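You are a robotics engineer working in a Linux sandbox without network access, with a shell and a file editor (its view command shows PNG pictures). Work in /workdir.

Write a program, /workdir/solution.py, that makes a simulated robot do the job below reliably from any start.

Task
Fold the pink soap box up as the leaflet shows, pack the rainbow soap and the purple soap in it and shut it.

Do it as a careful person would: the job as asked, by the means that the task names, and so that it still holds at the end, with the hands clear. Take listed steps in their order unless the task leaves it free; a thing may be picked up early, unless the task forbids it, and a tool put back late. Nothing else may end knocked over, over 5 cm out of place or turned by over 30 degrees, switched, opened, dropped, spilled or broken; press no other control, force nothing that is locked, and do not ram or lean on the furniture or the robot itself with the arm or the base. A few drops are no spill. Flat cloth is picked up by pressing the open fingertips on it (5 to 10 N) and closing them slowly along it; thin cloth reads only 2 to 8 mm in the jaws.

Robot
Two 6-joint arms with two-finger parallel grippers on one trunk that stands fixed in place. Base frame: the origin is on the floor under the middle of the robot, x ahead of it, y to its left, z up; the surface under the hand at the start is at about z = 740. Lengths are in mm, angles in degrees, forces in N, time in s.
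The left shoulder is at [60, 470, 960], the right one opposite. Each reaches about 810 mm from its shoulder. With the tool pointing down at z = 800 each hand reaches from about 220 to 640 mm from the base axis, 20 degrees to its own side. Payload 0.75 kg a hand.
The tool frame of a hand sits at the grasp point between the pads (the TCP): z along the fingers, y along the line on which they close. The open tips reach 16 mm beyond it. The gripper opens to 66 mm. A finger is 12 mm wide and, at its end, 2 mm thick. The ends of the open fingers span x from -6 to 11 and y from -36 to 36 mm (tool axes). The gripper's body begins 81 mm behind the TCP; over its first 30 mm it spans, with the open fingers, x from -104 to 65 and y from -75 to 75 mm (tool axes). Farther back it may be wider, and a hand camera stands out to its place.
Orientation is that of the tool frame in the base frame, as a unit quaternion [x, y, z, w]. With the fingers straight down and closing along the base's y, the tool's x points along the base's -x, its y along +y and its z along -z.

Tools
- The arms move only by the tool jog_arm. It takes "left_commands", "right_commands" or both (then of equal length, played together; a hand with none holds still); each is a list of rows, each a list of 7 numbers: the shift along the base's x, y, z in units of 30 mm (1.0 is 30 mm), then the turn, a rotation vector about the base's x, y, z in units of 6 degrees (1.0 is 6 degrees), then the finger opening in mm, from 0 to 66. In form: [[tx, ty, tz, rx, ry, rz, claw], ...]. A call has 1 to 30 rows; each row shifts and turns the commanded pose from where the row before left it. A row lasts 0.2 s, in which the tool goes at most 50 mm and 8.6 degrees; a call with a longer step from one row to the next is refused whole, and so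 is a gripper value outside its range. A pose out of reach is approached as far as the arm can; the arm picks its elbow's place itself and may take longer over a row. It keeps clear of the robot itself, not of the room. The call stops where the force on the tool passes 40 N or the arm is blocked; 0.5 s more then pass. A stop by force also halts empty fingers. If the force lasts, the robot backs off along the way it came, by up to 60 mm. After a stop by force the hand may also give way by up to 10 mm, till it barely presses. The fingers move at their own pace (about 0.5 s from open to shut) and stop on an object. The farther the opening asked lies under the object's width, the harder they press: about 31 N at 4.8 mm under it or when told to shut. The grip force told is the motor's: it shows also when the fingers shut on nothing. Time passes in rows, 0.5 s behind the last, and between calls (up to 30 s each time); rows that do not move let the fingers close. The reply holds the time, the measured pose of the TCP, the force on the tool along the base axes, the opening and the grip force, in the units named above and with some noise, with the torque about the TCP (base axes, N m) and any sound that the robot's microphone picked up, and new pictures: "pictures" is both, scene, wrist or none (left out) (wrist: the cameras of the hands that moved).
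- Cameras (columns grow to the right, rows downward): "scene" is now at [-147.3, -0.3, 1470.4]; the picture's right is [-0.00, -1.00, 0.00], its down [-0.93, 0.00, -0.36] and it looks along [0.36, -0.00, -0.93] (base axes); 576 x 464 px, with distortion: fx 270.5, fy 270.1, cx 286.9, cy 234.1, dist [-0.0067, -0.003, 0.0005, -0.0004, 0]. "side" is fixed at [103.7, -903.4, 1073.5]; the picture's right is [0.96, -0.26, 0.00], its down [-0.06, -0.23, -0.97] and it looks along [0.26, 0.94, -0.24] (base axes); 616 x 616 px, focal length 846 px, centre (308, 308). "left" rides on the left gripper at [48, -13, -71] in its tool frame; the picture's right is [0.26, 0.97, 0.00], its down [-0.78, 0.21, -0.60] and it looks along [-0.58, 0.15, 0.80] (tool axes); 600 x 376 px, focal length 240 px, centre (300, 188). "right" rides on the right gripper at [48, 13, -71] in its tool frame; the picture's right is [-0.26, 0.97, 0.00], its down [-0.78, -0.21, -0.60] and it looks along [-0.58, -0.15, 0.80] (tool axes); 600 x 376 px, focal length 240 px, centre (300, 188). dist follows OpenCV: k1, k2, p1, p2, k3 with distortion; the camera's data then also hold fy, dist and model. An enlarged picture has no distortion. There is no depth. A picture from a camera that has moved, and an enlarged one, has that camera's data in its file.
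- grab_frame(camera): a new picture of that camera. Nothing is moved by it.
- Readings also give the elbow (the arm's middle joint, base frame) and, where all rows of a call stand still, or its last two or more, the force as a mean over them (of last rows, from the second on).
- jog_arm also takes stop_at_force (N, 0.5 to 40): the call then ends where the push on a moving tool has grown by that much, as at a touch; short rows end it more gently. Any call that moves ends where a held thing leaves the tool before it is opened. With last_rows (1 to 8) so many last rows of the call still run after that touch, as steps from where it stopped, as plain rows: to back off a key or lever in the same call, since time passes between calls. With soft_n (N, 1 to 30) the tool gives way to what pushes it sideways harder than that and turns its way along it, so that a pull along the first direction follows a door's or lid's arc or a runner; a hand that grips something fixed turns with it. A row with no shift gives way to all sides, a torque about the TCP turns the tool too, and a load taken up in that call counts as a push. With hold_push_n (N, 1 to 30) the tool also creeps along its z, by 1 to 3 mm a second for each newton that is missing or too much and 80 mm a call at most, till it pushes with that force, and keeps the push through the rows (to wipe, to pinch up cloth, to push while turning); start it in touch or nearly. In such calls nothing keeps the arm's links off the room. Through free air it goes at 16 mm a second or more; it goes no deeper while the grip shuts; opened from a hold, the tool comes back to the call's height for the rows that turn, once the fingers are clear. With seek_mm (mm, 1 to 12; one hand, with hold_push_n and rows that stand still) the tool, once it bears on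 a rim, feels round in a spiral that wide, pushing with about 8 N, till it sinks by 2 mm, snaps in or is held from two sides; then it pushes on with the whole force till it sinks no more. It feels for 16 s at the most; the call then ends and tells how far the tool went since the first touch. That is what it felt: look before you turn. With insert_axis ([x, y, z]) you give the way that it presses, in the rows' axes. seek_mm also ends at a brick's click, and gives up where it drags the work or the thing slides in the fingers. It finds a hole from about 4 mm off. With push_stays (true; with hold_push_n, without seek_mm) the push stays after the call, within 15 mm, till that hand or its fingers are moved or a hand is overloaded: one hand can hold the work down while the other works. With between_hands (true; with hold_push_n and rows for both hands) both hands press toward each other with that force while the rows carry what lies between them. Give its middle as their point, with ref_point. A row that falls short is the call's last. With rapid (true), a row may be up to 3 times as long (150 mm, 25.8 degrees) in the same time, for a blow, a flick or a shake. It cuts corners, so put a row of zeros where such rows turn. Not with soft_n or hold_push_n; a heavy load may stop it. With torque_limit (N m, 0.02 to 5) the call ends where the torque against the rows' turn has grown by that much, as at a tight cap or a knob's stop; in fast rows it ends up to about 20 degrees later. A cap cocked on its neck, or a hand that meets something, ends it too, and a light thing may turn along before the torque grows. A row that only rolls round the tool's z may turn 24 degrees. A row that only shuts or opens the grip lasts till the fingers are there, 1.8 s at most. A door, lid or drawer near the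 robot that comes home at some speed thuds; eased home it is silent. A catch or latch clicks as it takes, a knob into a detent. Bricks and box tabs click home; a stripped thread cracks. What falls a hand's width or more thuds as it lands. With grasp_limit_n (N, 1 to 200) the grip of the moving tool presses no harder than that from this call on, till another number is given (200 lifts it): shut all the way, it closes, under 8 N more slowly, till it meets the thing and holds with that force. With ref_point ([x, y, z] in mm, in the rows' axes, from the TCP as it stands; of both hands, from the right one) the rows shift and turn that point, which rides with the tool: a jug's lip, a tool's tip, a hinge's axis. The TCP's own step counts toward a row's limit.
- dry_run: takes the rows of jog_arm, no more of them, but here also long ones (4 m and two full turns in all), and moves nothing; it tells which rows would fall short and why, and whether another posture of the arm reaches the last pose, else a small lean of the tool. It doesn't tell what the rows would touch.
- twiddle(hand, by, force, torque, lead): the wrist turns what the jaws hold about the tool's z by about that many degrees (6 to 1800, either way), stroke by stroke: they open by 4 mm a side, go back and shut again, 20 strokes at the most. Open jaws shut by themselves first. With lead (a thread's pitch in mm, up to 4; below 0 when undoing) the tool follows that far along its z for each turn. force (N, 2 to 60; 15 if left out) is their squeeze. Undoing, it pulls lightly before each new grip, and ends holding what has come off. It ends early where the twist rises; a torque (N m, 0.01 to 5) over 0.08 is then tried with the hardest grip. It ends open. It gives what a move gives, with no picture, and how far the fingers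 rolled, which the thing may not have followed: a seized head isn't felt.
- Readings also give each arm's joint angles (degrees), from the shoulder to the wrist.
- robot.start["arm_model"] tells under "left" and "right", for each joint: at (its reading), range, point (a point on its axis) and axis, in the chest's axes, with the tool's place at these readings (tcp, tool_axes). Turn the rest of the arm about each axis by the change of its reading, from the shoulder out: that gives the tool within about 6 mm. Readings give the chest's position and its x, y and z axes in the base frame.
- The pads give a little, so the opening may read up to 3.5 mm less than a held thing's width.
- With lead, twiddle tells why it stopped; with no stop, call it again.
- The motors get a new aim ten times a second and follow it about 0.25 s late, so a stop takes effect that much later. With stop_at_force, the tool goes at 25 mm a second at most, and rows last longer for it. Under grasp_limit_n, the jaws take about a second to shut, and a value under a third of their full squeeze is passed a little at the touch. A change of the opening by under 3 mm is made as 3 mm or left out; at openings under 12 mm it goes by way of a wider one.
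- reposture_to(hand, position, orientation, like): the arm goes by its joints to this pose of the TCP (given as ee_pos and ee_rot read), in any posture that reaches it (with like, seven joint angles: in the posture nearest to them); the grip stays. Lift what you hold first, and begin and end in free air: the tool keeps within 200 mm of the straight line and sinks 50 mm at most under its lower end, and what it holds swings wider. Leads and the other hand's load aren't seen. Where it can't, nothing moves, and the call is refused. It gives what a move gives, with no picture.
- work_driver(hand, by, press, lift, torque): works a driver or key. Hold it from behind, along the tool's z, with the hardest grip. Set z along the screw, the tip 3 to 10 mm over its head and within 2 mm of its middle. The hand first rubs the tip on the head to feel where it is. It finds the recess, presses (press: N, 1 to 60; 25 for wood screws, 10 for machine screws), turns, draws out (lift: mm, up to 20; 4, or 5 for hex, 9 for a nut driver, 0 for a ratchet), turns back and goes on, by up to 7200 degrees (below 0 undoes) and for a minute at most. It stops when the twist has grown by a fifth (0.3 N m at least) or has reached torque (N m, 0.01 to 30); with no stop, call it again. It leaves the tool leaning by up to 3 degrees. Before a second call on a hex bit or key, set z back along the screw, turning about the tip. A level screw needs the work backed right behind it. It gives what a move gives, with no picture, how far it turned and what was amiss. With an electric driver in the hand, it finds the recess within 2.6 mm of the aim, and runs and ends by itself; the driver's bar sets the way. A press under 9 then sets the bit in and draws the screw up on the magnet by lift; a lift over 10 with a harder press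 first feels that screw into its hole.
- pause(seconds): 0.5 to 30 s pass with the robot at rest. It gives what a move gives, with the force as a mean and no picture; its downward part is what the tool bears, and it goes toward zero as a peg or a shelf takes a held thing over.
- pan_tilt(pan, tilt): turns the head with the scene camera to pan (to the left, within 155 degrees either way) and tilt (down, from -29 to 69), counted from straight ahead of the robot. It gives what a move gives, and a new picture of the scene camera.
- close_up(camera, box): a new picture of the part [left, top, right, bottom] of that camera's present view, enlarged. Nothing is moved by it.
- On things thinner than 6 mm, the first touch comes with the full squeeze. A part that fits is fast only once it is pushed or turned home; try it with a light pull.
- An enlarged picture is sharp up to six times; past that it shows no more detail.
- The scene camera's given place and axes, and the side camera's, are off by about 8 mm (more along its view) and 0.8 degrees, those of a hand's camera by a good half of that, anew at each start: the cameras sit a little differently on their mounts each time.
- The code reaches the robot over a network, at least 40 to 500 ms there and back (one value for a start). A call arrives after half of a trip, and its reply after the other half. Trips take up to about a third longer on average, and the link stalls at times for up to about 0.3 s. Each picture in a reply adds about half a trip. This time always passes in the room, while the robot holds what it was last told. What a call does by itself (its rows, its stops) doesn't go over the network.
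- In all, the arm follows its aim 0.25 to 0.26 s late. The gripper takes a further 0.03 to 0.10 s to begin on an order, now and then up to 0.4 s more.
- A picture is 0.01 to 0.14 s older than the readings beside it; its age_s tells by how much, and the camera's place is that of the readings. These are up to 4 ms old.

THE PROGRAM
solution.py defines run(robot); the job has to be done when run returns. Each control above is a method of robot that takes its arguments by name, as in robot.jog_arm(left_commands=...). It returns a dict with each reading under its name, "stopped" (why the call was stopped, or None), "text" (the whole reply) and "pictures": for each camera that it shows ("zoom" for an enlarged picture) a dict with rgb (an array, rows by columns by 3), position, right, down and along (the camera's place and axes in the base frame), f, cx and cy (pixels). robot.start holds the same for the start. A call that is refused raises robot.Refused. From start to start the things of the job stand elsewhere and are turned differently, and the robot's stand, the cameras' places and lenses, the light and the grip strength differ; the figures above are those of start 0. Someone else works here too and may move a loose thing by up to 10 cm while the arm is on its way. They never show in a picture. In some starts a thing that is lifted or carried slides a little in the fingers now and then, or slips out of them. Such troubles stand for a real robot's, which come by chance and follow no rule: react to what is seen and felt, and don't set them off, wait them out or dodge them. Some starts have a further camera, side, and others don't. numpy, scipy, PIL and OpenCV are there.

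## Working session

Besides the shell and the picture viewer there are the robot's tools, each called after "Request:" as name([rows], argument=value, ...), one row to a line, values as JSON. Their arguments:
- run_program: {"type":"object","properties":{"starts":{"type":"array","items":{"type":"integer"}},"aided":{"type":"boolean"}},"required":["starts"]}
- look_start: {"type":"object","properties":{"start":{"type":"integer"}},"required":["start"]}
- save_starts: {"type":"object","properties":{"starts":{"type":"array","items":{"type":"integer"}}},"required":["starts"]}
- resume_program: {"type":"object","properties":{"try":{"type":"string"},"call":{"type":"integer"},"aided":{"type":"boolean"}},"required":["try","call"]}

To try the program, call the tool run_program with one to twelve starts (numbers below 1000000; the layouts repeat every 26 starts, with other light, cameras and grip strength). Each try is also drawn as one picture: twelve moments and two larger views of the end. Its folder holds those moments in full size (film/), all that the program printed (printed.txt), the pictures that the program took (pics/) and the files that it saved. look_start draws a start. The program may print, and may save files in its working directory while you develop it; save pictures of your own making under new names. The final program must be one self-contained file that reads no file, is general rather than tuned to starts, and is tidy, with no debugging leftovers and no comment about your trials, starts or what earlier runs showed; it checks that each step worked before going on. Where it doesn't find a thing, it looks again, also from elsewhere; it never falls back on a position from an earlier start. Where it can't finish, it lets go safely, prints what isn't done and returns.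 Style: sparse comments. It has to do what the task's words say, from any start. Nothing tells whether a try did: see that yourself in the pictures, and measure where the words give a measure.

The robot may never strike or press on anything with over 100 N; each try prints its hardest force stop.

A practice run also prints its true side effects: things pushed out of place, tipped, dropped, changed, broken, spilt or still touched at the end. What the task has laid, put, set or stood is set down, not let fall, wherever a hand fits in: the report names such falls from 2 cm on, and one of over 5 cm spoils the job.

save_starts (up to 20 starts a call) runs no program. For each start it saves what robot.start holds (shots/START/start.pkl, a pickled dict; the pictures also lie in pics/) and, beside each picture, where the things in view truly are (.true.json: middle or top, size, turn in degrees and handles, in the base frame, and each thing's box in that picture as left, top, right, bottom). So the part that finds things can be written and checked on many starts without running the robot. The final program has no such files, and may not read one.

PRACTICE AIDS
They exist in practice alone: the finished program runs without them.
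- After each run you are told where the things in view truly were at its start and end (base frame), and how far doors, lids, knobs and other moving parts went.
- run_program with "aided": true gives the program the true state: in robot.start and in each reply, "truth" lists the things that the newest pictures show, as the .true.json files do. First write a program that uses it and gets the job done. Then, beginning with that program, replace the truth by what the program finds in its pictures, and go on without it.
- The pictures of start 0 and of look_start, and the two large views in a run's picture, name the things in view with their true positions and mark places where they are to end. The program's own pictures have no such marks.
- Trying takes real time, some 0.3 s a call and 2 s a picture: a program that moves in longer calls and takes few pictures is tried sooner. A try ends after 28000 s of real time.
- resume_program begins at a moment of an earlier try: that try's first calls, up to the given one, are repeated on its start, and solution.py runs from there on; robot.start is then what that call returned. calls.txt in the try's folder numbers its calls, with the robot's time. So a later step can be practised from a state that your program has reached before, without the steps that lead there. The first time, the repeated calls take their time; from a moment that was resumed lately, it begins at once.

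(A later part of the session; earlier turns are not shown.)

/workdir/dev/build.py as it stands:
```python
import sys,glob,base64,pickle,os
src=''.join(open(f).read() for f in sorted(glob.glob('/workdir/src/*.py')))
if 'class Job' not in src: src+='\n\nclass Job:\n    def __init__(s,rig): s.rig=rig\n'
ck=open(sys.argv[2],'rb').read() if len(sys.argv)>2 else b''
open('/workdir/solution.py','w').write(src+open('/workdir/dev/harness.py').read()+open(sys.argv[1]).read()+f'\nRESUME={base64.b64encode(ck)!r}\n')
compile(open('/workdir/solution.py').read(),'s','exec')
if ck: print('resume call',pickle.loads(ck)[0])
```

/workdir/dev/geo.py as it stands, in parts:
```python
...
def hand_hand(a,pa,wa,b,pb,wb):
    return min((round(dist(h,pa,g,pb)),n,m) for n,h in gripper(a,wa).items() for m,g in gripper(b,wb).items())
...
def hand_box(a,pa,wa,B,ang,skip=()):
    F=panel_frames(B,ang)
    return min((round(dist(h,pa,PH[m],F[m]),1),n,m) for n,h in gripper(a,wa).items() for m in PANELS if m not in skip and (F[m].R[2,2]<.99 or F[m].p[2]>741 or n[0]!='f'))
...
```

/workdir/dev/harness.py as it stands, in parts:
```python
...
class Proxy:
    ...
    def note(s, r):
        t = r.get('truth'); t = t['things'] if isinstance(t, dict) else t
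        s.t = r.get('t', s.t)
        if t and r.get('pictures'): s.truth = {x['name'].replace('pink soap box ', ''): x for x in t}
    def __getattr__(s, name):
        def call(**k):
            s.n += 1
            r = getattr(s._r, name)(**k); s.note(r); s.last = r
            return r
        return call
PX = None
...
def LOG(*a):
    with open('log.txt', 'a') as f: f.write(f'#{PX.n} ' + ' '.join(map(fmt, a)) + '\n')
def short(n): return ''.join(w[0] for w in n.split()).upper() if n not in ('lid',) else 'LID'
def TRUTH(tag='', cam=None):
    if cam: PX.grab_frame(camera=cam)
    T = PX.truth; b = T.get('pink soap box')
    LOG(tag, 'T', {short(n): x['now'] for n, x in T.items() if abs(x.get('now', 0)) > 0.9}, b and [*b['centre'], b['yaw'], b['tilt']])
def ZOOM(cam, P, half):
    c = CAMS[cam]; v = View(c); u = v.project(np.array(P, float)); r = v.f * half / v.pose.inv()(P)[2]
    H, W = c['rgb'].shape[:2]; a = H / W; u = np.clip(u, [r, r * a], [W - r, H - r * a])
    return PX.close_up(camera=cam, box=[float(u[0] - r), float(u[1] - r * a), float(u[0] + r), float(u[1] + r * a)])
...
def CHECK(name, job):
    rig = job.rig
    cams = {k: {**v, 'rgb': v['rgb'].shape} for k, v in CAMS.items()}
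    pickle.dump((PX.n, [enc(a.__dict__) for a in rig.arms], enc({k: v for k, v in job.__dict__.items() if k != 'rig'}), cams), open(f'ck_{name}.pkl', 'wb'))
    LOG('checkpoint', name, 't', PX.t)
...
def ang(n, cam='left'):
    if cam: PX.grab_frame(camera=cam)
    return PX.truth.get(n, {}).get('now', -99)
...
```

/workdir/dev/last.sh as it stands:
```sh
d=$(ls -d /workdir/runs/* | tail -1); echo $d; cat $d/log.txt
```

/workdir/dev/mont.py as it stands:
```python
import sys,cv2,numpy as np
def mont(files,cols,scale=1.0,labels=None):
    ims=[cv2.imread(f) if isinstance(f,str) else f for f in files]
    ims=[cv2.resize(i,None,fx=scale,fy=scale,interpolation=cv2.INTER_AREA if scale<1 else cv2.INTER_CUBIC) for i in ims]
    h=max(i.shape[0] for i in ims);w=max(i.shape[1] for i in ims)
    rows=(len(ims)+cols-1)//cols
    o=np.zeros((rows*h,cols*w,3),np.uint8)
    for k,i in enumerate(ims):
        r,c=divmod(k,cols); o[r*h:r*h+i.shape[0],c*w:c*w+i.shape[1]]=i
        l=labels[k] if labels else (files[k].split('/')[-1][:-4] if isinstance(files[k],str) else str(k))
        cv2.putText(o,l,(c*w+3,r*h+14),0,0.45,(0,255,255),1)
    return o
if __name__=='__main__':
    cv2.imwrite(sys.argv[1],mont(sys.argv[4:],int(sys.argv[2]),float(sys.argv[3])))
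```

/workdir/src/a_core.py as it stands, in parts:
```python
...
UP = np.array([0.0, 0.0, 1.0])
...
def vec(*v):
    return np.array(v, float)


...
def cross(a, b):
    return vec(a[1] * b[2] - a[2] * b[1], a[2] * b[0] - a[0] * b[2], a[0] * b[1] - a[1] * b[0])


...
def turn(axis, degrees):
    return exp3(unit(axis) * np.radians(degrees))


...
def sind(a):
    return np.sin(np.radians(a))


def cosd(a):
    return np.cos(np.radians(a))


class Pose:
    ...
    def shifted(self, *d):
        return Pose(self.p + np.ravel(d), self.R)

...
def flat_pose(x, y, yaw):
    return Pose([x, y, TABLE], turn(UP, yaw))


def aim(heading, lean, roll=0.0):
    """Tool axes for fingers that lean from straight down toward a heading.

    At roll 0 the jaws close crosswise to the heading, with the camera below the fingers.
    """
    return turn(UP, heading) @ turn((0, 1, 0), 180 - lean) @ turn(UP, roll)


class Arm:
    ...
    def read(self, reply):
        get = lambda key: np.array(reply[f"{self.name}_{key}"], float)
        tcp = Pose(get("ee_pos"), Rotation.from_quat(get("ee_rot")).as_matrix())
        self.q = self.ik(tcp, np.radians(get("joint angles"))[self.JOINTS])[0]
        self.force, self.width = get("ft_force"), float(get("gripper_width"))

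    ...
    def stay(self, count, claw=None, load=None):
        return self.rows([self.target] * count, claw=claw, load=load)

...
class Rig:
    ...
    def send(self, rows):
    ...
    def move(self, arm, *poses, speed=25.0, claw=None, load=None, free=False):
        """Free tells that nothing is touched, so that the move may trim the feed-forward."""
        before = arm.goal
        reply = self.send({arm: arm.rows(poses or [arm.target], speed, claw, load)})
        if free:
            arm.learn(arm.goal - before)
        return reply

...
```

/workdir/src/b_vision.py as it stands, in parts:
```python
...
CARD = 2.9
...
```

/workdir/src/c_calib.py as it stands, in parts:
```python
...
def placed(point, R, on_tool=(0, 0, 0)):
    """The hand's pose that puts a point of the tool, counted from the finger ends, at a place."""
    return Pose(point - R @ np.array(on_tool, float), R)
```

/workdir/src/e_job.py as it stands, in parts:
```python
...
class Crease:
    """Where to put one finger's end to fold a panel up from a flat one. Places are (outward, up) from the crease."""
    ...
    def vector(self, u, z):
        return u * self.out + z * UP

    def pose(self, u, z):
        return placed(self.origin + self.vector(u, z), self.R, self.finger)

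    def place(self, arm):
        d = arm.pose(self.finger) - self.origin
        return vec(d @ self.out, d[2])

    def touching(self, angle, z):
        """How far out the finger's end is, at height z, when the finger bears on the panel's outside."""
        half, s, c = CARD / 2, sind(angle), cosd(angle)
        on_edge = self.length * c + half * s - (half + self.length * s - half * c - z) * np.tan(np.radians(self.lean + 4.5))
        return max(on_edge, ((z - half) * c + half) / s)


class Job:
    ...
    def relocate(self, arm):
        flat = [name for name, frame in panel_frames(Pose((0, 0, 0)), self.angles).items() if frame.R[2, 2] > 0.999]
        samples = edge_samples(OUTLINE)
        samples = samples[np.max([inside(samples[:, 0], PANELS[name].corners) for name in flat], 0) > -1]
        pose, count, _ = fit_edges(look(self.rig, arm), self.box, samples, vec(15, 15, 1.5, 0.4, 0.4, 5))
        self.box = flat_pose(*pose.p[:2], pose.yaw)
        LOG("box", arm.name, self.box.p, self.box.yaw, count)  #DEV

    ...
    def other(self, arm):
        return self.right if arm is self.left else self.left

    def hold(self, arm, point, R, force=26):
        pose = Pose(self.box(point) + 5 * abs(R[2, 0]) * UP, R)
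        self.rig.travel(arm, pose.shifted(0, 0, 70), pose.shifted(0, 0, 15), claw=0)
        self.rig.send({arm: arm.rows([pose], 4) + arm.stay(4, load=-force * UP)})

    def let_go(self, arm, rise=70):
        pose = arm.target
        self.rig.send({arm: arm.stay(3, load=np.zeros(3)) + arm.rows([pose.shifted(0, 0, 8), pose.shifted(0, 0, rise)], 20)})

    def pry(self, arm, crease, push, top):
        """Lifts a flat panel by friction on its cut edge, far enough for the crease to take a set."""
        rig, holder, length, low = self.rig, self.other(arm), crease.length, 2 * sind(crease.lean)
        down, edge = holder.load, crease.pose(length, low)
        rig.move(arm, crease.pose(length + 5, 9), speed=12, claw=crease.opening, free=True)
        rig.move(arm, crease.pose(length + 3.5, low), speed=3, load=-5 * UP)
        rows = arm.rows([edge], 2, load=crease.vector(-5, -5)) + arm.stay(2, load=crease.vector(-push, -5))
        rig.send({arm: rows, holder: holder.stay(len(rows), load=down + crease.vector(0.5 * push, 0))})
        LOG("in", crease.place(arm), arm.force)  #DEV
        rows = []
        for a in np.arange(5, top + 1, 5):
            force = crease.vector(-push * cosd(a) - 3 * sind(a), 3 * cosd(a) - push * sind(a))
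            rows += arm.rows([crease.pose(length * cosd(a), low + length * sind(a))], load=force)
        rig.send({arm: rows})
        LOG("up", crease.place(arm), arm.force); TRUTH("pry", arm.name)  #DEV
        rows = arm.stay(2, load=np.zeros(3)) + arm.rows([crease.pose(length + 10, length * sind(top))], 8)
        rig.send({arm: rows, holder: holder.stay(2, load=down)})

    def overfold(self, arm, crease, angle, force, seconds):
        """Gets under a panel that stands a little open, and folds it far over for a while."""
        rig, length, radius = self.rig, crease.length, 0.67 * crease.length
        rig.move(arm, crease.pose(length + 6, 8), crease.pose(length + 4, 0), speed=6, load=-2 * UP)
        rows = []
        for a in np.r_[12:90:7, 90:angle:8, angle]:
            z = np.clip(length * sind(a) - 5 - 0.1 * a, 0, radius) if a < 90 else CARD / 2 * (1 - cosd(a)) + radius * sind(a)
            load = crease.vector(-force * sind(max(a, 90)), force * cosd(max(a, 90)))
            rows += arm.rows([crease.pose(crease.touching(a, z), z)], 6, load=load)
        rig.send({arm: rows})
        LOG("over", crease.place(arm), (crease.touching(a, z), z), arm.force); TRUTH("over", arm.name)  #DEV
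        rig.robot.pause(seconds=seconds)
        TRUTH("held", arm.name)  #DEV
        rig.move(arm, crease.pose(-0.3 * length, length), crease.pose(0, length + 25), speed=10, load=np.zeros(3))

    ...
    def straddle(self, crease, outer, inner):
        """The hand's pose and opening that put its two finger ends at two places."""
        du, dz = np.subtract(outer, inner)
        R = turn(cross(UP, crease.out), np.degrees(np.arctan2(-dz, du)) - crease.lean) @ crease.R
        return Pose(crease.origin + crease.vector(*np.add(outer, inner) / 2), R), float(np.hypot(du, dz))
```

```bash
cd /workdir && sh dev/last.sh | sed 's/[LR][BF]E:8[0-9.]*//g; s/ [LR]S:7[0-9.]*//g; s/  */ /g'
```

```text
/workdir/runs/027_start9
#153 above at [82.7 8.4] cmd-q [ 1.2 -4.8 2.8 -9. -2.5 9.1] goal-q [ 1.1 0.9 -2.9 0.7 -0.6 -0.6] side [-1. 1. 1. -1. -1. 1.] F [-1.7 2.2] tq [ 0.4 -1.6 -1.4 0.1 -0.5 0. ]
#154 down at [81.7 0. ] cmd-q [ 1.2 2.4 -9. -6.8 -1. 7.2] goal-q [ 0.4 1.6 -3.8 2.3 -0.9 -2.1] side [-1. 1. -1. -1. -1. 1.] F [12.6 11.9] tq [ 0.2 -3.8 1.5 0.1 2.2 -0. ]
#155 in at [74.2 0.3] cmd-q [ -3.2 -5.3 -11. -13.1 -11.3 11.9] goal-q [ 3.4 -1.7 3. -3.2 0.6 7.5] side [-1. 1. -1. 0.9 1. -1. ] F [17.2 9.7] tq [ 1.2 -1.7 3.7 0.4 3.2 -0. ]
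#156 2 at [74. 0.] cmd-q [ -2.7 -47.2 -15.7 -13.2 -13.1 12.3] goal-q [ 4. -5.4 4. -3.1 2.3 7.9] side [-1. -1. -1. 1. 1. -1.] F [14.7 -4.7] tq [ 1.4 5.7 6.9 0.5 3.3 -0. ]
#157 4 at [73.8 0.5] cmd-q [ -2.9 -48.7 -16.7 -12.8 -8.9 11.6] goal-q [ 3.8 -7.4 2.9 -2.7 6.6 7.2] side [-1. -1. -1. 1. 1. -1.] F [14.9 -5.3] tq [ 1.8 6. 7.1 0.6 3.3 -0. ]
#158 T { } [338.0 124.0 741.0 -40.0 0]
#159 6 at [73.4 1.1] cmd-q [ -2.5 -50.9 -15.7 -14.4 -6.9 12.7] goal-q [ 4.2 -10.1 3.6 -4.3 8.6 8.4] side [-1. -1. -1. 1. 1. -1.] F [13.2 -6.7] tq [ 1.4 6.5 6.9 0.5 3. -0. ]
#160 8 at [73.5 1.9] cmd-q [ -2.9 -51.8 -16.8 -14. -4.1 11.9] goal-q [ 3.9 -11.5 2.3 -3.9 11.3 7.6] side [-1. -1. -1. 1. 1. -1.] F [12.6 -6.8] tq [ 1.3 6.4 6.7 0.4 2.9 -0. ]
#161 T {FW:1.8 } [338.0 124.0 741.0 -41.0 0]
#162 10 at [73.7 2.6] cmd-q [ -3.4 -52.3 -19. -11.9 -0.7 9.7] goal-q [ 3.4 -12.5 -0.2 -1.8 14.7 5.6] side [-1. -1. -1. 1. 1. -1.] F [11.3 -7.2] tq [ 1.4 6.3 6.3 0.5 2.7 -0. ]
#163 12 at [71.6 13.9] cmd-q [ -3.4 -43.5 -16. -12. -9.3 8.5] goal-q [ 3.4 -4.2 2.6 -1.9 5.9 4.4] side [-1. -1. -1. 1. 1. -1.] F [16.6 -1.6] tq [ 0.8 4.2 6.7 0.3 3.6 -0. ]
#164 T {IW:7.5 WT:8.3 FW:4.8 } [339.0 124.0 741.0 -41.0 0]
#165 14 at [68.2 21.9] cmd-q [ -3.4 -37.9 -14.7 -10.2 -8.6 7.5] goal-q [ 3.5 1. 3.6 -0.2 6.6 3.4] side [-1. -1. -1. 1. 1. -1.] F [17.5 -1.8] tq [ 1.2 4.3 7. 0.4 3.8 -0. ]
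#166 16 at [66. 27.2] cmd-q [ -2.9 -34.3 -15.1 -10. -6.2 7.3] goal-q [4. 4.1 2.9 0. 8.9 3.3] side [-1. -1. -1. 1. 1. -1.] F [14.9 -0.8] tq [ 1.4 3.2 5.6 0.5 3.1 -0. ]
#167 T {IW:14.0 WT:16.2 FW:7.2 } [339.0 125.0 741.0 -41.0 0]
#168 18 at [63.6 31.1] cmd-q [ -2.1 -31.6 -16.9 -9.8 -0.3 7.1] goal-q [ 4.8 6.3 0.8 0.2 14.6 3.2] side [-1. -1. -1. 1. 1. -1.] F [13.2 -0.2] tq [ 0.6 2.5 4.9 0.2 2.8 -0. ]
#169 20 at [61. 34.4] cmd-q [ -1.7 -31.3 -14.9 -9.5 1.7 6.2] goal-q [ 5.2 6.1 2.5 0.5 16.4 2.3] side [-1. -1. -1. 1. 1. -1.] F [10.8 -1.8] tq [ 0.9 2.9 4.4 0.3 2.3 -0. ]
#170 T {IW:14.0 WT:26.0 FW:8.6 } [339.0 125.0 741.0 -41.0 0]
#171 22 at [55.4 39.7] cmd-q [ 0.2 -29.9 -11.7 -8.1 7.5 6.2] goal-q [ 7.1 7. 5.4 1.8 22. 2.4] side [-1. -1. -1. 1. 1. -1.] F [ 1. -3.4] tq [ 0.3 2.1 1.4 0.1 0.4 -0. ]
#172 24 at [53.5 43.3] cmd-q [ 0.3 -29.9 -7.9 -8.1 4.8 6.2] goal-q [ 7.2 6.5 8.8 1.7 19.1 2.5] side [-1. -1. -1. 1. 1. -1.] F [ 3.1 -3.7] tq [ 0.5 2.6 2.2 0.2 0.8 -0. ]
#173 T {WT:6.4 IW:-1.1 } [339.0 125.0 741.0 -41.0 0]
#174 wait at [52.1 45. ] cmd-q [ 0.6 -29.5 -5.3 -8.1 4. 5.5] goal-q [ 7.5 6.9 11.4 1.7 18.3 1.8] side [-1. -1. -1. 1. 1. -1.] F [ 0.6 -3.4] tq [ 0.6 2. 1.2 0.2 0.3 -0. ]
#175 T {WT:6.4 IW:-1.1 } [339.0 124.0 741.0 -41.0 0]
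```

```bash
cd /workdir && python3 - <<'E'
s=open('src/e_job.py').read()
a=s.index("    def pry(");b=s.index("    def overfold")
s=s[:a]+'''    def pry(self, arm, crease, push, height, seconds=4):
        """Lifts a flat panel by friction on its cut edge and keeps it up until the crease has taken a set."""
        rig, holder, length, low = self.rig, self.other(arm), crease.length, 2 * sind(crease.lean)
        down = holder.load
        rig.move(arm, crease.pose(length + 5, 9), speed=12, claw=crease.opening, free=True)
        rig.move(arm, crease.pose(length + 3.5, low), speed=3, load=-4 * UP)
        rows = arm.rows([crease.pose(length, low)], 1.5, load=crease.vector(-4, -4))
        rows += arm.stay(4, load=crease.vector(-push, -3))
        rig.send({arm: rows, holder: holder.stay(len(rows), load=down + crease.vector(0.5 * push, 0))})
        LOG("in", crease.place(arm), arm.force)  #DEV
        for z in np.arange(0.25, 1.8, 0.15) * height:
            a = np.degrees(np.arcsin(min(z, height) / length))
            force = crease.vector(-push * cosd(a) - 3 * sind(a), 3 * cosd(a) - push * sind(a))
            rig.move(arm, crease.pose(length * cosd(a), low + z), load=force)
            LOG("  up", z, crease.place(arm), arm.force)  #DEV
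            if crease.place(arm)[1] > 0.8 * height:
                break
        TRUTH("pry", arm.name)  #DEV
        rig.robot.pause(seconds=seconds)
        TRUTH("held", arm.name)  #DEV
        rows = arm.rows([crease.pose(length + 2, 0.6 * height)], 3, load=np.zeros(3))
        rig.send({arm: rows + arm.rows([crease.pose(length + 9, 8)], 6), holder: holder.stay(3, load=down)})

'''+s[b:]
s=s.replace('''    def pose(self, u, z):
        return placed(self.origin + self.vector(u, z), self.R, self.finger)
''','''    def pose(self, u, z, lean=None):
        R = self.R if lean is None else turn(cross(UP, self.out), lean - self.lean) @ self.R
        return placed(self.origin + self.vector(u, z), R, self.finger)
''')
open('src/e_job.py','w').write(s)
s=open('dev/harness.py').read()
s=s.replace("{short(n): x['now'] for n, x in T.items() if abs(x.get('now', 0)) > 0.9}","{short(n): x['now'] for n, x in T.items() if abs(x.get('now', 0) - SEEN.get(n, 0)) > 0.9}")
s=s.replace("def ZOOM(","    SEEN.update({n: x['now'] for n, x in T.items() if abs(x.get('now', 0) - SEEN.get(n, 0)) > 0.9})\nSEEN = {}\ndef ZOOM(")
open('dev/harness.py','w').write(s)
E
cat > dev/x10.py <<'E'
def experiment(job):
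    rig=job.rig;L,R=rig.arms
    c=Crease(job.box,'front wall',0,12,90,40,76.3);TRUTH('','right')
    job.pry(R,c,10,24);TRUTH('rest','right')
    CHECK('pried',job)
    rig.move(R, c.pose(82, 6, 30), c.pose(79, 1, 30), speed=6, load=-2 * UP)
    rig.move(R, c.pose(68, 1, 30), speed=4, load=0*UP);LOG(c.place(R));TRUTH('under','right')
    for part in ((10,20),(30,40),(50,60),(70,80,90)):
        rig.move(R,*[c.pose((64-a/8)*cosd(a)+1.5*sind(a),(64-a/8)*sind(a),np.clip(55-a*0.8,12,30)) for a in part],speed=6,load=c.vector(-3*sind(part[-1]),3*cosd(part[-1])))
        LOG(c.place(R),R.force);TRUTH('raise','right')
    for part in((15,30,45),(60,75,90)):
        rig.move(R,*[c.pose(-3-21*sind(b),39+21*cosd(b)) for b in part],speed=5,load=c.vector(-5*cosd(part[-1]),-5*sind(part[-1])))
        LOG(c.place(R),R.force);TRUTH('curl','right')
    PX.pause(seconds=3)
    ZOOM('side',c.origin,90)
    rig.move(R,c.pose(-15,62),c.pose(10,85),speed=10,load=np.zeros(3));TRUTH('rest','right')
    ZOOM('side',c.origin,90)
    CHECK('curled',job)
E
python3 dev/build.py dev/x10.py runs/026_start9/ck_fheld.pkl
```

```text
resume call 152
```

Request:
resume_program(try="026_start9", call=152, aided=true)

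```text
start 9: the program ran to its end; ended at 358 s after 27 calls; force stops 1, the hardest at 43 N; side effects: soap box is still touched; picture: runs/028_start9/film.png
truly, at the start (base frame, mm): pink soap box middle [322.0, 53.0, 741.0], turned -87.0 degrees; rainbow soap middle [406.0, -261.0, 758.0], turned -165.0 degrees; pink soap box inside top [323.0, 53.0, 743.0], turned -87.0 degrees; purple soap middle [424.0, -355.0, 758.0], turned -172.0 degrees; soap board middle [415.0, -308.0, 743.0], turned -169.0 degrees; pink soap box right front ear middle [256.0, -54.0, 741.0], turned to 0.0 degrees (shut 90.0, open 0.0); pink soap box front wall middle [252.0, 50.0, 741.0], turned to -0.0 degrees (shut 90.0, open 0.0); pink soap box right side middle [326.0, -52.0, 741.0], turned to 0.0 degrees (shut 90.0, open 0.0); pink soap box wall top middle [231.0, 49.0, 741.0], turned to -0.0 degrees (shut 90.0, open 0.0); pink soap box inner wall middle [210.0, 48.0, 741.0], turned to -0.0 degrees (shut 90.0, open 0.0); pink soap box right back ear middle [395.0, -48.0, 741.0], turned to 0.0 degrees (shut 90.0, open 0.0); pink soap box back wall middle [391.0, 56.0, 741.0], turned to -0.0 degrees (shut 90.0, open 0.0); pink soap box left front ear middle [247.0, 154.0, 741.0], turned to 0.0 degrees (shut 90.0, open 0.0); pink soap box left side middle [317.0, 158.0, 741.0], turned to 0.0 degrees (shut 90.0, open 0.0); pink soap box right lid wing middle [462.0, -36.0, 741.0], turned to 0.0 degrees (shut 90.0, open 0.0); pink soap box lid middle [456.0, 59.0, 741.0], turned to -0.0 degrees (shut 90.0, open 0.0)
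truly, at the end (base frame, mm): pink soap box middle [342.0, 124.0, 741.0], turned -41.0 degrees; rainbow soap middle [406.0, -261.0, 758.0], turned -165.0 degrees; pink soap box inside top [343.0, 125.0, 743.0], turned -41.0 degrees; purple soap middle [424.0, -355.0, 758.0], turned -172.0 degrees; pink soap box back wall middle [388.0, 176.0, 742.0], turned to 0.2 degrees (shut 90.0, open 0.0); pink soap box right back ear middle [427.0, 115.0, 763.0], turned to 85.8 degrees (shut 90.0, open 0.0); pink soap box left back ear middle [322.0, 207.0, 763.0], turned to 85.9 degrees (shut 90.0, open 0.0); pink soap box lid middle [430.0, 224.0, 742.0], turned to -0.2 degrees (shut 90.0, open 0.0); pink soap box left front ear middle [257.0, 131.0, 764.0], turned to 85.3 degrees (shut 90.0, open 0.0); pink soap box right side middle [410.0, 64.0, 759.0], turned to 78.7 degrees (shut 90.0, open 0.0); pink soap box left side middle [274.0, 183.0, 759.0], turned to 77.1 degrees (shut 90.0, open 0.0); pink soap box front wall middle [296.0, 71.0, 742.0], turned to 0.4 degrees (shut 90.0, open 0.0); pink soap box right front ear middle [361.0, 41.0, 763.0], turned to 86.5 degrees (shut 90.0, open 0.0); pink soap box wall top middle [282.0, 55.0, 742.0], turned to 0.2 degrees (shut 90.0, open 0.0); pink soap box right lid wing middle [503.0, 164.0, 742.0], turned to 0.1 degrees (shut 90.0, open 0.0); pink soap box left lid wing middle [361.0, 289.0, 742.0], turned to 0.0 degrees (shut 90.0, open 0.0)
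truly, parts that move: pink soap box right front ear turns from 90 (shut) to 0 (open) degrees: 0 at the start, 0 to 86.6 on the way, 86.5 at the end; pink soap box front wall turns from 90 (shut) to 0 (open) degrees: -0 at the start, -0 to 6 on the way, 0.4 at the end; pink soap box right side turns from 90 (shut) to 0 (open) degrees: 0 at the start, 0 to 78.8 on the way, 78.7 at the end; pink soap box wall top turns from 90 (shut) to 0 (open) degrees: -0 at the start, -0 to 14.6 on the way, 0.2 at the end; pink soap box inner wall turns from 90 (shut) to 0 (open) degrees: -0 at the start, -0.1 to 13.6 on the way, 0.4 at the end; pink soap box right back ear turns from 90 (shut) to 0 (open) degrees: 0 at the start, 0 to 85.9 on the way, 85.8 at the end; pink soap box back wall turns from 90 (shut) to 0 (open) degrees: -0 at the start, -0 to 0.4 on the way, 0.2 at the end; pink soap box left front ear turns from 90 (shut) to 0 (open) degrees: 0 at the start, 0 to 85.3 on the way, 85.3 at the end
EXC
```

```bash
cd /workdir && sh dev/last.sh; ls runs/028_start9/pics | grep zoom
```

```text
/workdir/runs/028_start9
#153  T {RBE:85.9 LBE:85.9 RS:78.8 LS:77.1 RFE:86.6 LFE:85.3} [337.0 124.0 741.0 -40.0 0]
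#156 in [73.9  0.2] [ -9.9 -16.7   9.1]
#157   up 6.0 [74.   0.2] [-7.1 -8.9 -5.7]
#158   up 9.6 [73.8  0.7] [-6.8 -5.6 -7.5]
#159   up 13.2 [73.8  4.3] [ -7.4 -11.6  -7.2]
#160   up 16.8 [69.9 19.5] [ -8.1 -16.   -1.2]
#161 pry T {IW:10.8 WT:11.7 FW:4.7} [338.0 124.0 741.0 -41.0 0]
#163 held T {IW:13.6 WT:14.6 FW:6.0} [339.0 125.0 741.0 -41.0 0]
#165 rest T {IW:0.4 WT:0.2 FW:0.1} [339.0 125.0 741.0 -41.0 0]
#165 checkpoint pried t 343.6
#167 [76.2 13.8]
#168 under T {} [339.0 125.0 741.0 -41.0 0]
#169 [55.7 55.5] [ 0.  -1.  -3.5]
#170 raise T {} [339.0 125.0 741.0 -41.0 0]
#171 [44.9 70.5] [-3.5 -8.8  0.9]
#172 raise T {} [339.0 125.0 741.0 -41.0 0]
#173 [28.4 80.4] [ -5.5 -11.4   0.1]
#174 raise T {} [340.0 125.0 741.0 -41.0 0]
#175 [ 1.3 82.3] [ -5.9 -14.3  -0.5]
#176 raise T {} [340.0 125.0 741.0 -41.0 0]
#177 [-16.1  92.4] [-1.5 -3.5  3.8]
#178 curl T {} [340.0 124.0 741.0 -41.0 0]
#179 Traceback (most recent call last):
  File "solution.py", line 817, in run
    experiment(job)
    ~~~~~~~~~~^^^^^
  File "solution.py", line 838, in experiment
    rig.move(R,*[c.pose(-3-21*sind(b),39+21*cosd(b)) for b in part],speed=5,load=c.vector(-5*cosd(part[-1]),-5*sind(part[-1])))
    ~~~~~~~~^^^^^^^^^^^^^^^^^^^^^^^^^^^^^^^^^^^^^^^^^^^^^^^^^^^^^^^^^^^^^^^^^^^^^^^^^^^^^^^^^^^^^^^^^^^^^^^^^^^^^^^^^^^^^^^^^^^
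  File "solution.py", line 299, in move
    reply = self.send({arm: arm.rows(poses or [arm.target], speed, claw, load)})
  File "solution.py", line 293, in send
    raise Failed(f"a move was stopped: {reply['stopped']}")
<run_path>.Failed: a move was stopped: stopped in row 6 (left hand): the force on the tool passed its limit at 43 N (the readings are from after the stop); the commanded pose is now the measured one
```

```bash
cd /workdir && python3 - <<'E'
s=open('src/e_job.py').read()
s=s.replace("def pry(self, arm, crease, push, height, seconds=4):","def pry(self, arm, crease, push, radius, angle):")
s=s.replace('''        down = holder.load
        rig.move(arm, crease.pose(length + 5, 9)''','''        down, height = holder.load, radius * sind(angle)
        rig.move(arm, crease.pose(length + 5, 9)''')
a=s.index("        for z in np.arange(0.25, 1.8");b=s.index("        rows = arm.rows([crease.pose(length + 2, 0.6")
s=s[:a]+'''        for z in np.arange(0.25, 1.8, 0.15) * height:
            a = np.degrees(np.arcsin(min(z, crease.place(arm)[1] + 5, height) / radius))
            force = crease.vector(-push * cosd(a) - 3 * sind(a), 3 * cosd(a) - push * sind(a))
            rig.move(arm, crease.pose(length - radius * (1 - cosd(a)), low + z), load=force)
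            LOG("  up", z, crease.place(arm), arm.force)  #DEV
            if crease.place(arm)[1] > 0.92 * height:
                break
        TRUTH("pry", arm.name)  #DEV
        rig.robot.pause(seconds=2)
        TRUTH("held", arm.name)  #DEV
'''+s[b:]
open('src/e_job.py','w').write(s)
s=open('dev/harness.py').read()
s=s.replace("s.note(r); s.last = r","s.note(r); s.last = r\n            if name == 'jog_arm' and any(w in r['text'] for w in ('short', 'itself', 'reach', 'clear')): LOG('TEXT', r['text'][:330])")
open('dev/harness.py','w').write(s)
E
cat > dev/x10.py <<'E'
def experiment(job):
    rig=job.rig;L,R=rig.arms
    c=Crease(job.box,'front wall',0,12,90,40,76.3);TRUTH('','right')
    job.pry(R,c,10,48,42);TRUTH('rest','right');LOG(PX.jog_arm(right_commands=R.stay(1))['text'])
    assert ang('wall top',None)>3
    CHECK('pried',job)
    rig.move(R, c.pose(82, 6), c.pose(79, 0), speed=6, load=-2 * UP)
    for part in ((4,8,12),(18,24,30),(38,46,54),(62,70,80,90)):
        rows=[]
        for a in part:
            z=np.clip(76*sind(a)-5-0.2*a,0,56);rows+=R.rows([c.pose(c.touching(a,z)-1.5-a/30,z)],5,load=c.vector(-4,2*cosd(a)))
        rig.send({R:rows});LOG(z,c.place(R),R.force);TRUTH('raise','right')
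        assert ang('front wall',None)>2
    for part in((15,30,45),(60,75,90)):
        rig.move(R,*[c.pose(-3-21*sind(b),39+21*cosd(b)) for b in part],speed=5,load=c.vector(-5*cosd(part[-1]),-5*sind(part[-1])))
        LOG(c.place(R),R.force);TRUTH('curl','right')
    PX.pause(seconds=3)
    ZOOM('side',c.origin,90)
    rig.move(R,c.pose(-15,62),c.pose(10,85),speed=10,load=np.zeros(3));TRUTH('rest','right')
    ZOOM('side',c.origin,90)
    CHECK('curled',job)
E
python3 dev/build.py dev/x10.py runs/026_start9/ck_fheld.pkl
```

```text
resume call 152
```

Request:
resume_program(try="026_start9", call=152, aided=true)

```text
start 9: the program ran to its end; ended at 365 s after 33 calls; force stops 0; side effects: soap box is still touched; picture: runs/029_start9/film.png
truly, at the start (base frame, mm): pink soap box middle [322.0, 53.0, 741.0], turned -87.0 degrees; rainbow soap middle [406.0, -261.0, 758.0], turned -165.0 degrees; pink soap box inside top [323.0, 53.0, 743.0], turned -87.0 degrees; purple soap middle [424.0, -355.0, 758.0], turned -172.0 degrees; soap board middle [415.0, -308.0, 743.0], turned -169.0 degrees; pink soap box right front ear middle [256.0, -54.0, 741.0], turned to 0.0 degrees (shut 90.0, open 0.0); pink soap box front wall middle [252.0, 50.0, 741.0], turned to -0.0 degrees (shut 90.0, open 0.0); pink soap box right side middle [326.0, -52.0, 741.0], turned to 0.0 degrees (shut 90.0, open 0.0); pink soap box wall top middle [231.0, 49.0, 741.0], turned to -0.0 degrees (shut 90.0, open 0.0); pink soap box inner wall middle [210.0, 48.0, 741.0], turned to -0.0 degrees (shut 90.0, open 0.0); pink soap box right back ear middle [395.0, -48.0, 741.0], turned to 0.0 degrees (shut 90.0, open 0.0); pink soap box back wall middle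 [391.0, 56.0, 741.0], turned to -0.0 degrees (shut 90.0, open 0.0); pink soap box left front ear middle [247.0, 154.0, 741.0], turned to 0.0 degrees (shut 90.0, open 0.0); pink soap box left side middle [317.0, 158.0, 741.0], turned to 0.0 degrees (shut 90.0, open 0.0); pink soap box right lid wing middle [462.0, -36.0, 741.0], turned to 0.0 degrees (shut 90.0, open 0.0); pink soap box lid middle [456.0, 59.0, 741.0], turned to -0.0 degrees (shut 90.0, open 0.0)
truly, at the end (base frame, mm): pink soap box middle [347.0, 131.0, 741.0], turned -42.0 degrees; rainbow soap middle [406.0, -261.0, 758.0], turned -165.0 degrees; pink soap box inside top [348.0, 133.0, 743.0], turned -42.0 degrees; purple soap middle [424.0, -355.0, 758.0], turned -172.0 degrees; pink soap box back wall middle [393.0, 184.0, 741.0], turned to 0.5 degrees (shut 90.0, open 0.0); pink soap box inner wall middle [293.0, 70.0, 793.0], turned to 1.5 degrees (shut 90.0, open 0.0); pink soap box right back ear middle [432.0, 122.0, 763.0], turned to 85.8 degrees (shut 90.0, open 0.0); pink soap box left back ear middle [327.0, 215.0, 763.0], turned to 85.9 degrees (shut 90.0, open 0.0); pink soap box wall top middle [297.0, 75.0, 773.0], turned to 18.8 degrees (shut 90.0, open 0.0); pink soap box lid middle [436.0, 232.0, 742.0], turned to -0.3 degrees (shut 90.0, open 0.0); pink soap box front wall middle [305.0, 84.0, 756.0], turned to 51.8 degrees (shut 90.0, open 0.0); pink soap box right side middle [414.0, 72.0, 759.0], turned to 78.4 degrees (shut 90.0, open 0.0); pink soap box left side middle [279.0, 192.0, 759.0], turned to 77.1 degrees (shut 90.0, open 0.0); pink soap box left front ear middle [262.0, 140.0, 764.0], turned to 85.5 degrees (shut 90.0, open 0.0); pink soap box right front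 ear middle [365.0, 49.0, 763.0], turned to 86.7 degrees (shut 90.0, open 0.0); pink soap box right lid wing middle [508.0, 171.0, 742.0], turned to 0.1 degrees (shut 90.0, open 0.0)
truly, parts that move: pink soap box right front ear turns from 90 (shut) to 0 (open) degrees: 0 at the start, 0 to 98.1 on the way, 86.7 at the end; pink soap box front wall turns from 90 (shut) to 0 (open) degrees: -0 at the start, -0 to 92 on the way, 51.8 at the end; pink soap box right side turns from 90 (shut) to 0 (open) degrees: 0 at the start, 0 to 78.8 on the way, 78.4 at the end; pink soap box wall top turns from 90 (shut) to 0 (open) degrees: -0 at the start, -0 to 38 on the way, 18.8 at the end; pink soap box inner wall turns from 90 (shut) to 0 (open) degrees: -0 at the start, -0.1 to 14.4 on the way, 1.5 at the end; pink soap box right back ear turns from 90 (shut) to 0 (open) degrees: 0 at the start, 0 to 85.9 on the way, 85.8 at the end; pink soap box back wall turns from 90 (shut) to 0 (open) degrees: -0 at the start, -0 to 0.5 on the way, 0.5 at the end; pink soap box left front ear turns from 90 (shut) to 0 (open) degrees: 0 at the start, 0 to 97.1 on the way, 85.5 at the end
```

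```bash
cd /workdir && sh dev/last.sh; ls runs/029_start9/pics | grep zoom
```

```text
/workdir/runs/029_start9
#153  T {RBE:85.9 LBE:85.9 RS:78.8 LS:77.1 RFE:86.6 LFE:85.3} [337.0 124.0 741.0 -40.0 0]
#156 in [73.9  0.2] [ -9.9 -16.7   9.1]
#157   up 8.0 [73.7  3.4] [ -8.  -11.   -4.9]
#158   up 12.8 [73.4  9.2] [ -8.6 -15.   -3.3]
#159   up 17.7 [69.9 19.1] [ -9.4 -15.2  -0.8]
#160   up 22.5 [67. 25.] [-10.6 -20.5   3.7]
#161   up 27.3 [61.7 31.7] [ -9.2 -13.4   2.8]
#162 pry T {IW:14.4 WT:32.0 FW:4.7} [338.0 125.0 741.0 -41.0 0]
#164 held T {WT:34.7} [338.0 125.0 741.0 -41.0 0]
#166 rest T {IW:0.5 WT:15.2 FW:0.7} [339.0 124.0 741.0 -41.0 0]
#167 t: 344.6
left_ee_pos: [379.9, 158.3, 768.9]
left_ee_rot: [0.835, 0.404, -0.33, 0.174]
left_ft_force: [-3.2, 3.5, 35.5]
left_mean force: [-2.68, 3.71, 34.59]
left_wrist_torque: [0.05, 0.24, -0.2]
left_gripper_width: 0.0
left_grip_force: 26.2
left_joint angles: [26.5, 43.4, 0.0, 94.8, 50.1, 62.6, -134.4]
left_elbow: [283.0, 358.9, 1136.9]
right_ee_pos: [254.7, 32.7, 769.9]
right_ee_rot: [0.364, 0.925, 0.106, 0.019]
right_ft_force: [1.4, 2.0, 2.0]
right_mean force: [0.77, 2.24, 2.31]
right_wrist_torque: [-0.2, 0.11, -0.01]
right_gripper_width: 39.7
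right_grip_force: 0.1
right_joint angles: [69.7, 43.7, 0.0, 80.9, -3.4, 43.3, 114.9]
right_elbow: [147.0, -235.0, 1136.0]
right joints allow a turn about the tool's z of: [0.0, -110.0]
chest position: [-0.4, 0.1, 960.1]
chest axes: [[1.0, 0.0, 0.0005], [0.0, 1.0, 0.0001], [-0.0005, -0.0001, 1.0]]
head pan, tilt: [-16.0, 63.4]
#167 checkpoint pried t 344.6
#169 8.4 [66. 14.] [-3.5 -6.4 -3. ]
#170 raise T {IW:5.4 WT:25.7 FW:2.6} [339.0 124.0 741.0 -41.0 0]
#171 27.0 [56.9 31. ] [ -5.1 -12.8   0.8]
#172 raise T {IW:7.8 WT:31.1 FW:12.9} [339.0 124.0 741.0 -41.0 0]
#173 45.7 [34.  50.1] [ -6.8 -14.5   3.5]
#174 raise T {IW:10.9 WT:38.0 FW:32.5} [339.0 124.0 741.0 -41.0 0]
#175 53.0 [-8.4 60.3] [ -5.6 -13.8   2.5]
#176 raise T {IW:7.0 WT:32.6 FW:80.9 LFE:86.8} [339.0 124.0 741.0 -41.0 0]
#177 [-19.4  60.2] [-13.8 -24.5   7.9]
#178 curl T {IW:5.1 WT:27.9 FW:89.3 LFE:91.9 RFE:91.3} [342.0 127.0 741.0 -41.0 0]
#179 [-29.   58.5] [-13.2 -24.8  17.7]
#180 curl T {WT:30.4 FW:91.9 LFE:96.6 RFE:97.6} [347.0 131.0 741.0 -42.0 0]
#184 rest T {IW:1.5 WT:18.8 FW:51.8 LFE:85.5 RFE:86.7} [347.0 131.0 741.0 -42.0 0]
#185 checkpoint curled t 364.5
228_zoom.json
228_zoom.png
232_zoom.json
232_zoom.png
```

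```bash
cd /workdir && cat > /tmp/t1.py <<'E'
exec(open('/workdir/dev/geo.py').read())
B=flat_pose(339,124,-40)
A={'left side':78,'right side':78,**{f'{a} {b} ear':86 for a in('left','right') for b in('front','back')}}
c=Crease(B,'front wall',0,12,90,40,76.3)
hp=Pose(B((0,38,CARD))+3*UP,aim(-130,42))
print('last run',hand_hand('right',c.pose(-19,60),40,'left',hp,0))
for along in(0,25,45):
  c=Crease(B,'front wall',along,12,90,40,76.3)
  P=[(c.pose(*p),40) for p in((-10,60),(-20,54),(-25,39))]+[Job.straddle(None,c,o,i) for o,i in(((25,45),(-5,58)),((2,30),(-27,40)),((2,18),(-22,22)),((2,12),(-9,12)))]
  res=[]
  for hx,hy in((-30,20),(-40,0),(-45,20),(-20,35),(0,40),(-35,30)):
    for head in(0,-30,-60,-90):
      for lean,roll in((28,180),(42,0),(35,180)):
        hp=Pose(B((hx,hy,CARD))+3*UP,aim(B.yaw+head,lean,roll))
        b=hand_box('left',hp,0,B,A)[0]
        if b>4:res.append((min(hand_hand('right',p,w,'left',hp,0)[0] for p,w in P),float(b),hx,hy,head,lean,roll))
  print(along,sorted(res)[::-1][:9])
E
python3 /tmp/t1.py
```

```text
last run (-14, 'rail', 'brk')
0 [(6, 18.2, 0, 40, -90, 35, 180), (6, 11.4, 0, 40, -60, 35, 180), (3, 10.6, -20, 35, -90, 35, 180), (-2, 10.9, 0, 40, -60, 28, 180), (-4, 25.8, 0, 40, -90, 28, 180), (-9, 10.6, -20, 35, -90, 28, 180), (-15, 17.2, 0, 40, -90, 42, 0), (-15, 11.5, 0, 40, -60, 42, 0), (-15, 10.8, -20, 35, -90, 42, 0)]
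25 [(6, 18.2, 0, 40, -90, 35, 180), (6, 11.4, 0, 40, -60, 35, 180), (3, 10.6, -20, 35, -90, 35, 180), (-2, 10.9, 0, 40, -60, 28, 180), (-4, 25.8, 0, 40, -90, 28, 180), (-7, 10.6, -20, 35, -90, 28, 180), (-8, 10.8, -20, 35, -90, 42, 0), (-15, 17.2, 0, 40, -90, 42, 0), (-15, 11.5, 0, 40, -60, 42, 0)]
45 [(12, 11.4, 0, 40, -60, 35, 180), (12, 10.8, -20, 35, -90, 42, 0), (11, 10.6, -20, 35, -90, 35, 180), (11, 10.6, -20, 35, -90, 28, 180), (6, 18.2, 0, 40, -90, 35, 180), (3, 10.9, 0, 40, -60, 28, 180), (-4, 25.8, 0, 40, -90, 28, 180), (-8, 17.2, 0, 40, -90, 42, 0), (-8, 11.5, 0, 40, -60, 42, 0)]
```

```bash
cd /workdir && cat > dev/x10.py <<'E'
def experiment(job):
    rig=job.rig;L,R=rig.arms
    job.let_go(L);job.hold(L,(0,40,CARD),aim(job.box.yaw-90,35,180));job.relocate(L)
    c=Crease(job.box,'front wall',0,12,90,24,76.3);TRUTH('','right')
    rig.move(R, c.pose(84, 8), claw=24)
    rig.move(R, c.pose(82, 6), c.pose(79, 0), speed=6, load=-2 * UP)
    for part in ((4,8,12,18,24,30),(38,46,54,62,70,80,90)):
        rows=[]
        for a in part:
            z=np.clip(76*sind(a)-5-0.2*a,0,56);rows+=R.rows([c.pose(c.touching(a,z)-1.5-a/30,z,np.interp(a,[60,90],[12,22]))],5,load=c.vector(-4,2*cosd(a)))
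        rig.send({R:rows});LOG(z,c.place(R),R.force);TRUTH('raise','right')
        assert ang('front wall',None)>2
    for part in((15,30,45),(60,75,90),(100,110,120)):
        rig.move(R,*[c.pose(-3-23*sind(b),39+23*cosd(b),np.interp(b,[70,120],[22,12])) for b in part],speed=5,load=c.vector(-4*cosd(part[-1]),-4*sind(part[-1])))
        LOG(c.place(R),R.force);TRUTH('curl','right')
    PX.pause(seconds=3)
    ZOOM('side',c.origin,90)
    rig.move(R,c.pose(-22,50,20),c.pose(-5,75,20),c.pose(40,85,20),speed=10,load=np.zeros(3));TRUTH('rest','right')
    ZOOM('side',c.origin,90)
    job.let_go(L,25);job.hold(L,(0,68,CARD),aim(job.box.yaw-90,35,180))
    CHECK('curled',job)
E
python3 dev/build.py dev/x10.py runs/029_start9/ck_pried.pkl
```

```text
resume call 167
```

Request:
resume_program(try="029_start9", call=167, aided=true)

```text
start 9: the program ran to its end; ended at 387 s after 26 calls; force stops 0; side effects: soap box back is still touched; picture: runs/030_start9/film.png
truly, at the start (base frame, mm): pink soap box middle [322.0, 53.0, 741.0], turned -87.0 degrees; rainbow soap middle [406.0, -261.0, 758.0], turned -165.0 degrees; pink soap box inside top [323.0, 53.0, 743.0], turned -87.0 degrees; purple soap middle [424.0, -355.0, 758.0], turned -172.0 degrees; soap board middle [415.0, -308.0, 743.0], turned -169.0 degrees; pink soap box right front ear middle [256.0, -54.0, 741.0], turned to 0.0 degrees (shut 90.0, open 0.0); pink soap box front wall middle [252.0, 50.0, 741.0], turned to -0.0 degrees (shut 90.0, open 0.0); pink soap box right side middle [326.0, -52.0, 741.0], turned to 0.0 degrees (shut 90.0, open 0.0); pink soap box wall top middle [231.0, 49.0, 741.0], turned to -0.0 degrees (shut 90.0, open 0.0); pink soap box inner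 wall middle [210.0, 48.0, 741.0], turned to -0.0 degrees (shut 90.0, open 0.0); pink soap box right back ear middle [395.0, -48.0, 741.0], turned to 0.0 degrees (shut 90.0, open 0.0); pink soap box back wall middle [391.0, 56.0, 741.0], turned to -0.0 degrees (shut 90.0, open 0.0); pink soap box left front ear middle [247.0, 154.0, 741.0], turned to 0.0 degrees (shut 90.0, open 0.0); pink soap box left side middle [317.0, 158.0, 741.0], turned to 0.0 degrees (shut 90.0, open 0.0); pink soap box right lid wing middle [462.0, -36.0, 741.0], turned to 0.0 degrees (shut 90.0, open 0.0); pink soap box lid middle [456.0, 59.0, 741.0], turned to -0.0 degrees (shut 90.0, open 0.0)
truly, at the end (base frame, mm): pink soap box middle [340.0, 124.0, 741.0], turned -41.0 degrees; rainbow soap middle [406.0, -261.0, 758.0], turned -165.0 degrees; pink soap box inside top [341.0, 125.0, 743.0], turned -41.0 degrees; purple soap middle [424.0, -355.0, 758.0], turned -172.0 degrees; pink soap box back wall middle [386.0, 176.0, 741.0], turned to 0.1 degrees (shut 90.0, open 0.0); pink soap box inner wall middle [291.0, 67.0, 790.0], turned to 23.9 degrees (shut 90.0, open 0.0); pink soap box lid middle [428.0, 225.0, 742.0], turned to 0.4 degrees (shut 90.0, open 0.0); pink soap box right back ear middle [425.0, 116.0, 763.0], turned to 85.8 degrees (shut 90.0, open 0.0); pink soap box left back ear middle [321.0, 207.0, 762.0], turned to 85.9 degrees (shut 90.0, open 0.0); pink soap box wall top middle [288.0, 65.0, 770.0], turned to 34.8 degrees (shut 90.0, open 0.0); pink soap box front wall middle [297.0, 75.0, 754.0], turned to 43.6 degrees (shut 90.0, open 0.0); pink soap box right lid wing middle [501.0, 165.0, 742.0], turned to 0.1 degrees (shut 90.0, open 0.0); pink soap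 box left lid wing middle [358.0, 289.0, 742.0], turned to 0.0 degrees (shut 90.0, open 0.0); pink soap box left front ear middle [256.0, 131.0, 763.0], turned to 85.5 degrees (shut 90.0, open 0.0); pink soap box right front ear middle [359.0, 41.0, 763.0], turned to 85.1 degrees (shut 90.0, open 0.0); pink soap box lid flap middle [468.0, 270.0, 742.0], turned to 0.0 degrees (shut 90.0, open 0.0)
truly, parts that move: pink soap box right front ear turns from 90 (shut) to 0 (open) degrees: 0 at the start, 0 to 92.5 on the way, 85.1 at the end; pink soap box front wall turns from 90 (shut) to 0 (open) degrees: -0 at the start, -0.2 to 81.9 on the way, 43.6 at the end; pink soap box right side turns from 90 (shut) to 0 (open) degrees: 0 at the start, 0 to 80.5 on the way, 78.9 at the end; pink soap box wall top turns from 90 (shut) to 0 (open) degrees: -0 at the start, -0 to 66.3 on the way, 34.8 at the end; pink soap box inner wall turns from 90 (shut) to 0 (open) degrees: -0 at the start, -1.8 to 47.9 on the way, 23.9 at the end; pink soap box right back ear turns from 90 (shut) to 0 (open) degrees: 0 at the start, 0 to 85.9 on the way, 85.8 at the end; pink soap box back wall turns from 90 (shut) to 0 (open) degrees: -0 at the start, -0 to 0.4 on the way, 0.1 at the end; pink soap box left front ear turns from 90 (shut) to 0 (open) degrees: 0 at the start, 0 to 95.3 on the way, 85.5 at the end
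```

```bash
cd /workdir && sh dev/last.sh; python3 dev/mont.py dev/m.png 2 0.7 runs/030_start9/pics/*zoom.png
```

```text
/workdir/runs/030_start9
#172 box left [339.7 119.6 740. ] -40.4 0
#173  T {WT:15.2 RBE:85.9 LBE:85.9 RS:78.8 RFE:86.6 LS:77.1 LFE:85.3} [339.0 124.0 741.0 -41.0 0]
#176 27.0 [56.1 33.7] [ -4.8 -10.6  -1.6]
#177 raise T {IW:9.0 WT:33.4 FW:12.7} [339.0 124.0 741.0 -41.0 0]
#178 53.0 [-7.4 59.9] [ 2.9  8.5 -0.1]
#179 raise T {WT:61.5 FW:62.1} [340.0 124.0 741.0 -41.0 0]
#180 [-21.   57.1] [ -5.5 -11.9   3.6]
#181 curl T {IW:7.8 WT:62.8 FW:75.5} [340.0 124.0 741.0 -41.0 0]
#182 [-29.4  48.7] [ -3.1 -10.1  10.4]
#183 curl T {IW:17.9 WT:66.3 FW:81.9 LFE:95.3 RFE:92.5 LS:78.1} [340.0 124.0 741.0 -41.0 0]
#184 [-28.3  42.4] [-2.7 -8.1 11.7]
#185 curl T {IW:42.8 WT:59.5 FW:79.3 LFE:90.1 RFE:86.7 LS:79.2} [340.0 124.0 741.0 -41.0 0]
#189 rest T {IW:23.9 WT:34.8 FW:43.7 LS:80.6 LFE:85.5 RFE:85.1} [340.0 124.0 741.0 -41.0 0]
#193 checkpoint curled t 386.6
```

View /workdir/dev/m.png

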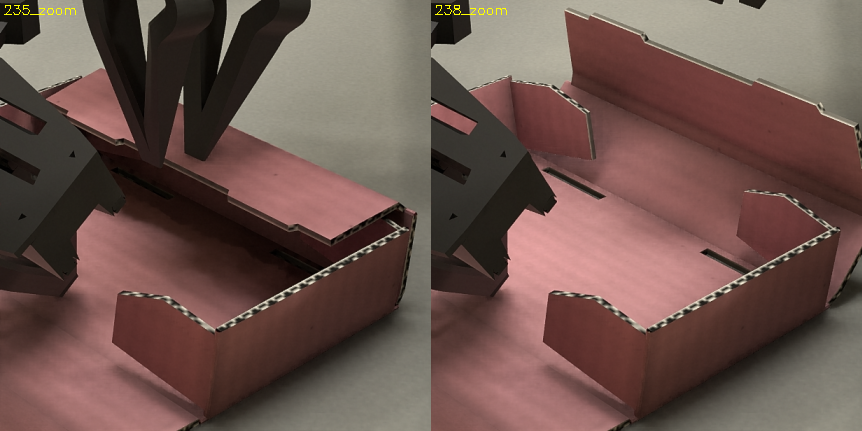

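```bash
cd /workdir && cat > dev/x10.py <<'E'
def experiment(job):
    rig=job.rig;L,R=rig.arms
    c=Crease(job.box,'front wall',0,12,90,24,76.3);TRUTH('','right')
    def go(pts,load):
        rows=[]
        for o,i in pts:
            p,w=job.straddle(c,o,i);rows+=R.rows([p],4,claw=w,load=c.vector(*load))
        rig.send({R:rows});h=vec(0,R.width/2,0)*np.sign(c.finger[1])
        f=lambda p:vec((p-c.origin)@c.out,p[2]-740)
        LOG(pts[-1],'O',f(R.pose(h)),'I',f(R.pose(-h)),R.width,vec(R.force@c.out,R.force[2]));TRUTH('','right')
    p,w=job.straddle(c,(62,66),(34,78));rig.move(R,p,claw=w)
    go([((58,42),(30,55)),((42,42),(14,57)),((26,40),(-2,56))],(-2,0))
    go([((12,35),(-16,53)),((1,29),(-25,47))],(-5,0))
    go([((0,25),(-26,40))],(-6,-4))
    go([((0,21),(-25,31))],(-5,-5))
    go([((0,18),(-22,23))],(-3,-5))
    ZOOM('side',c.origin,90)
    go([((0,15),(-17,17))],(-2,-3))
    go([((1,13),(-11,13))],(0,-1))
    p,w=job.straddle(c,(1.5,13),(-8,13))
    r=rig.send({R:R.rows([p],claw=0,load=np.zeros(3))+R.stay(5)});LOG(R.width,r['text'][-300:]);TRUTH('pinched','right')
    ZOOM('side',c.origin,90)
    rig.send({R:R.stay(3,claw=30)+R.rows([p.shifted(0,0,60)],15)});TRUTH('rest','right')
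    ZOOM('side',c.origin,90)
    CHECK('rolled',job)
E
python3 dev/build.py dev/x10.py runs/030_start9/ck_curled.pkl
```

```text
resume call 193
```

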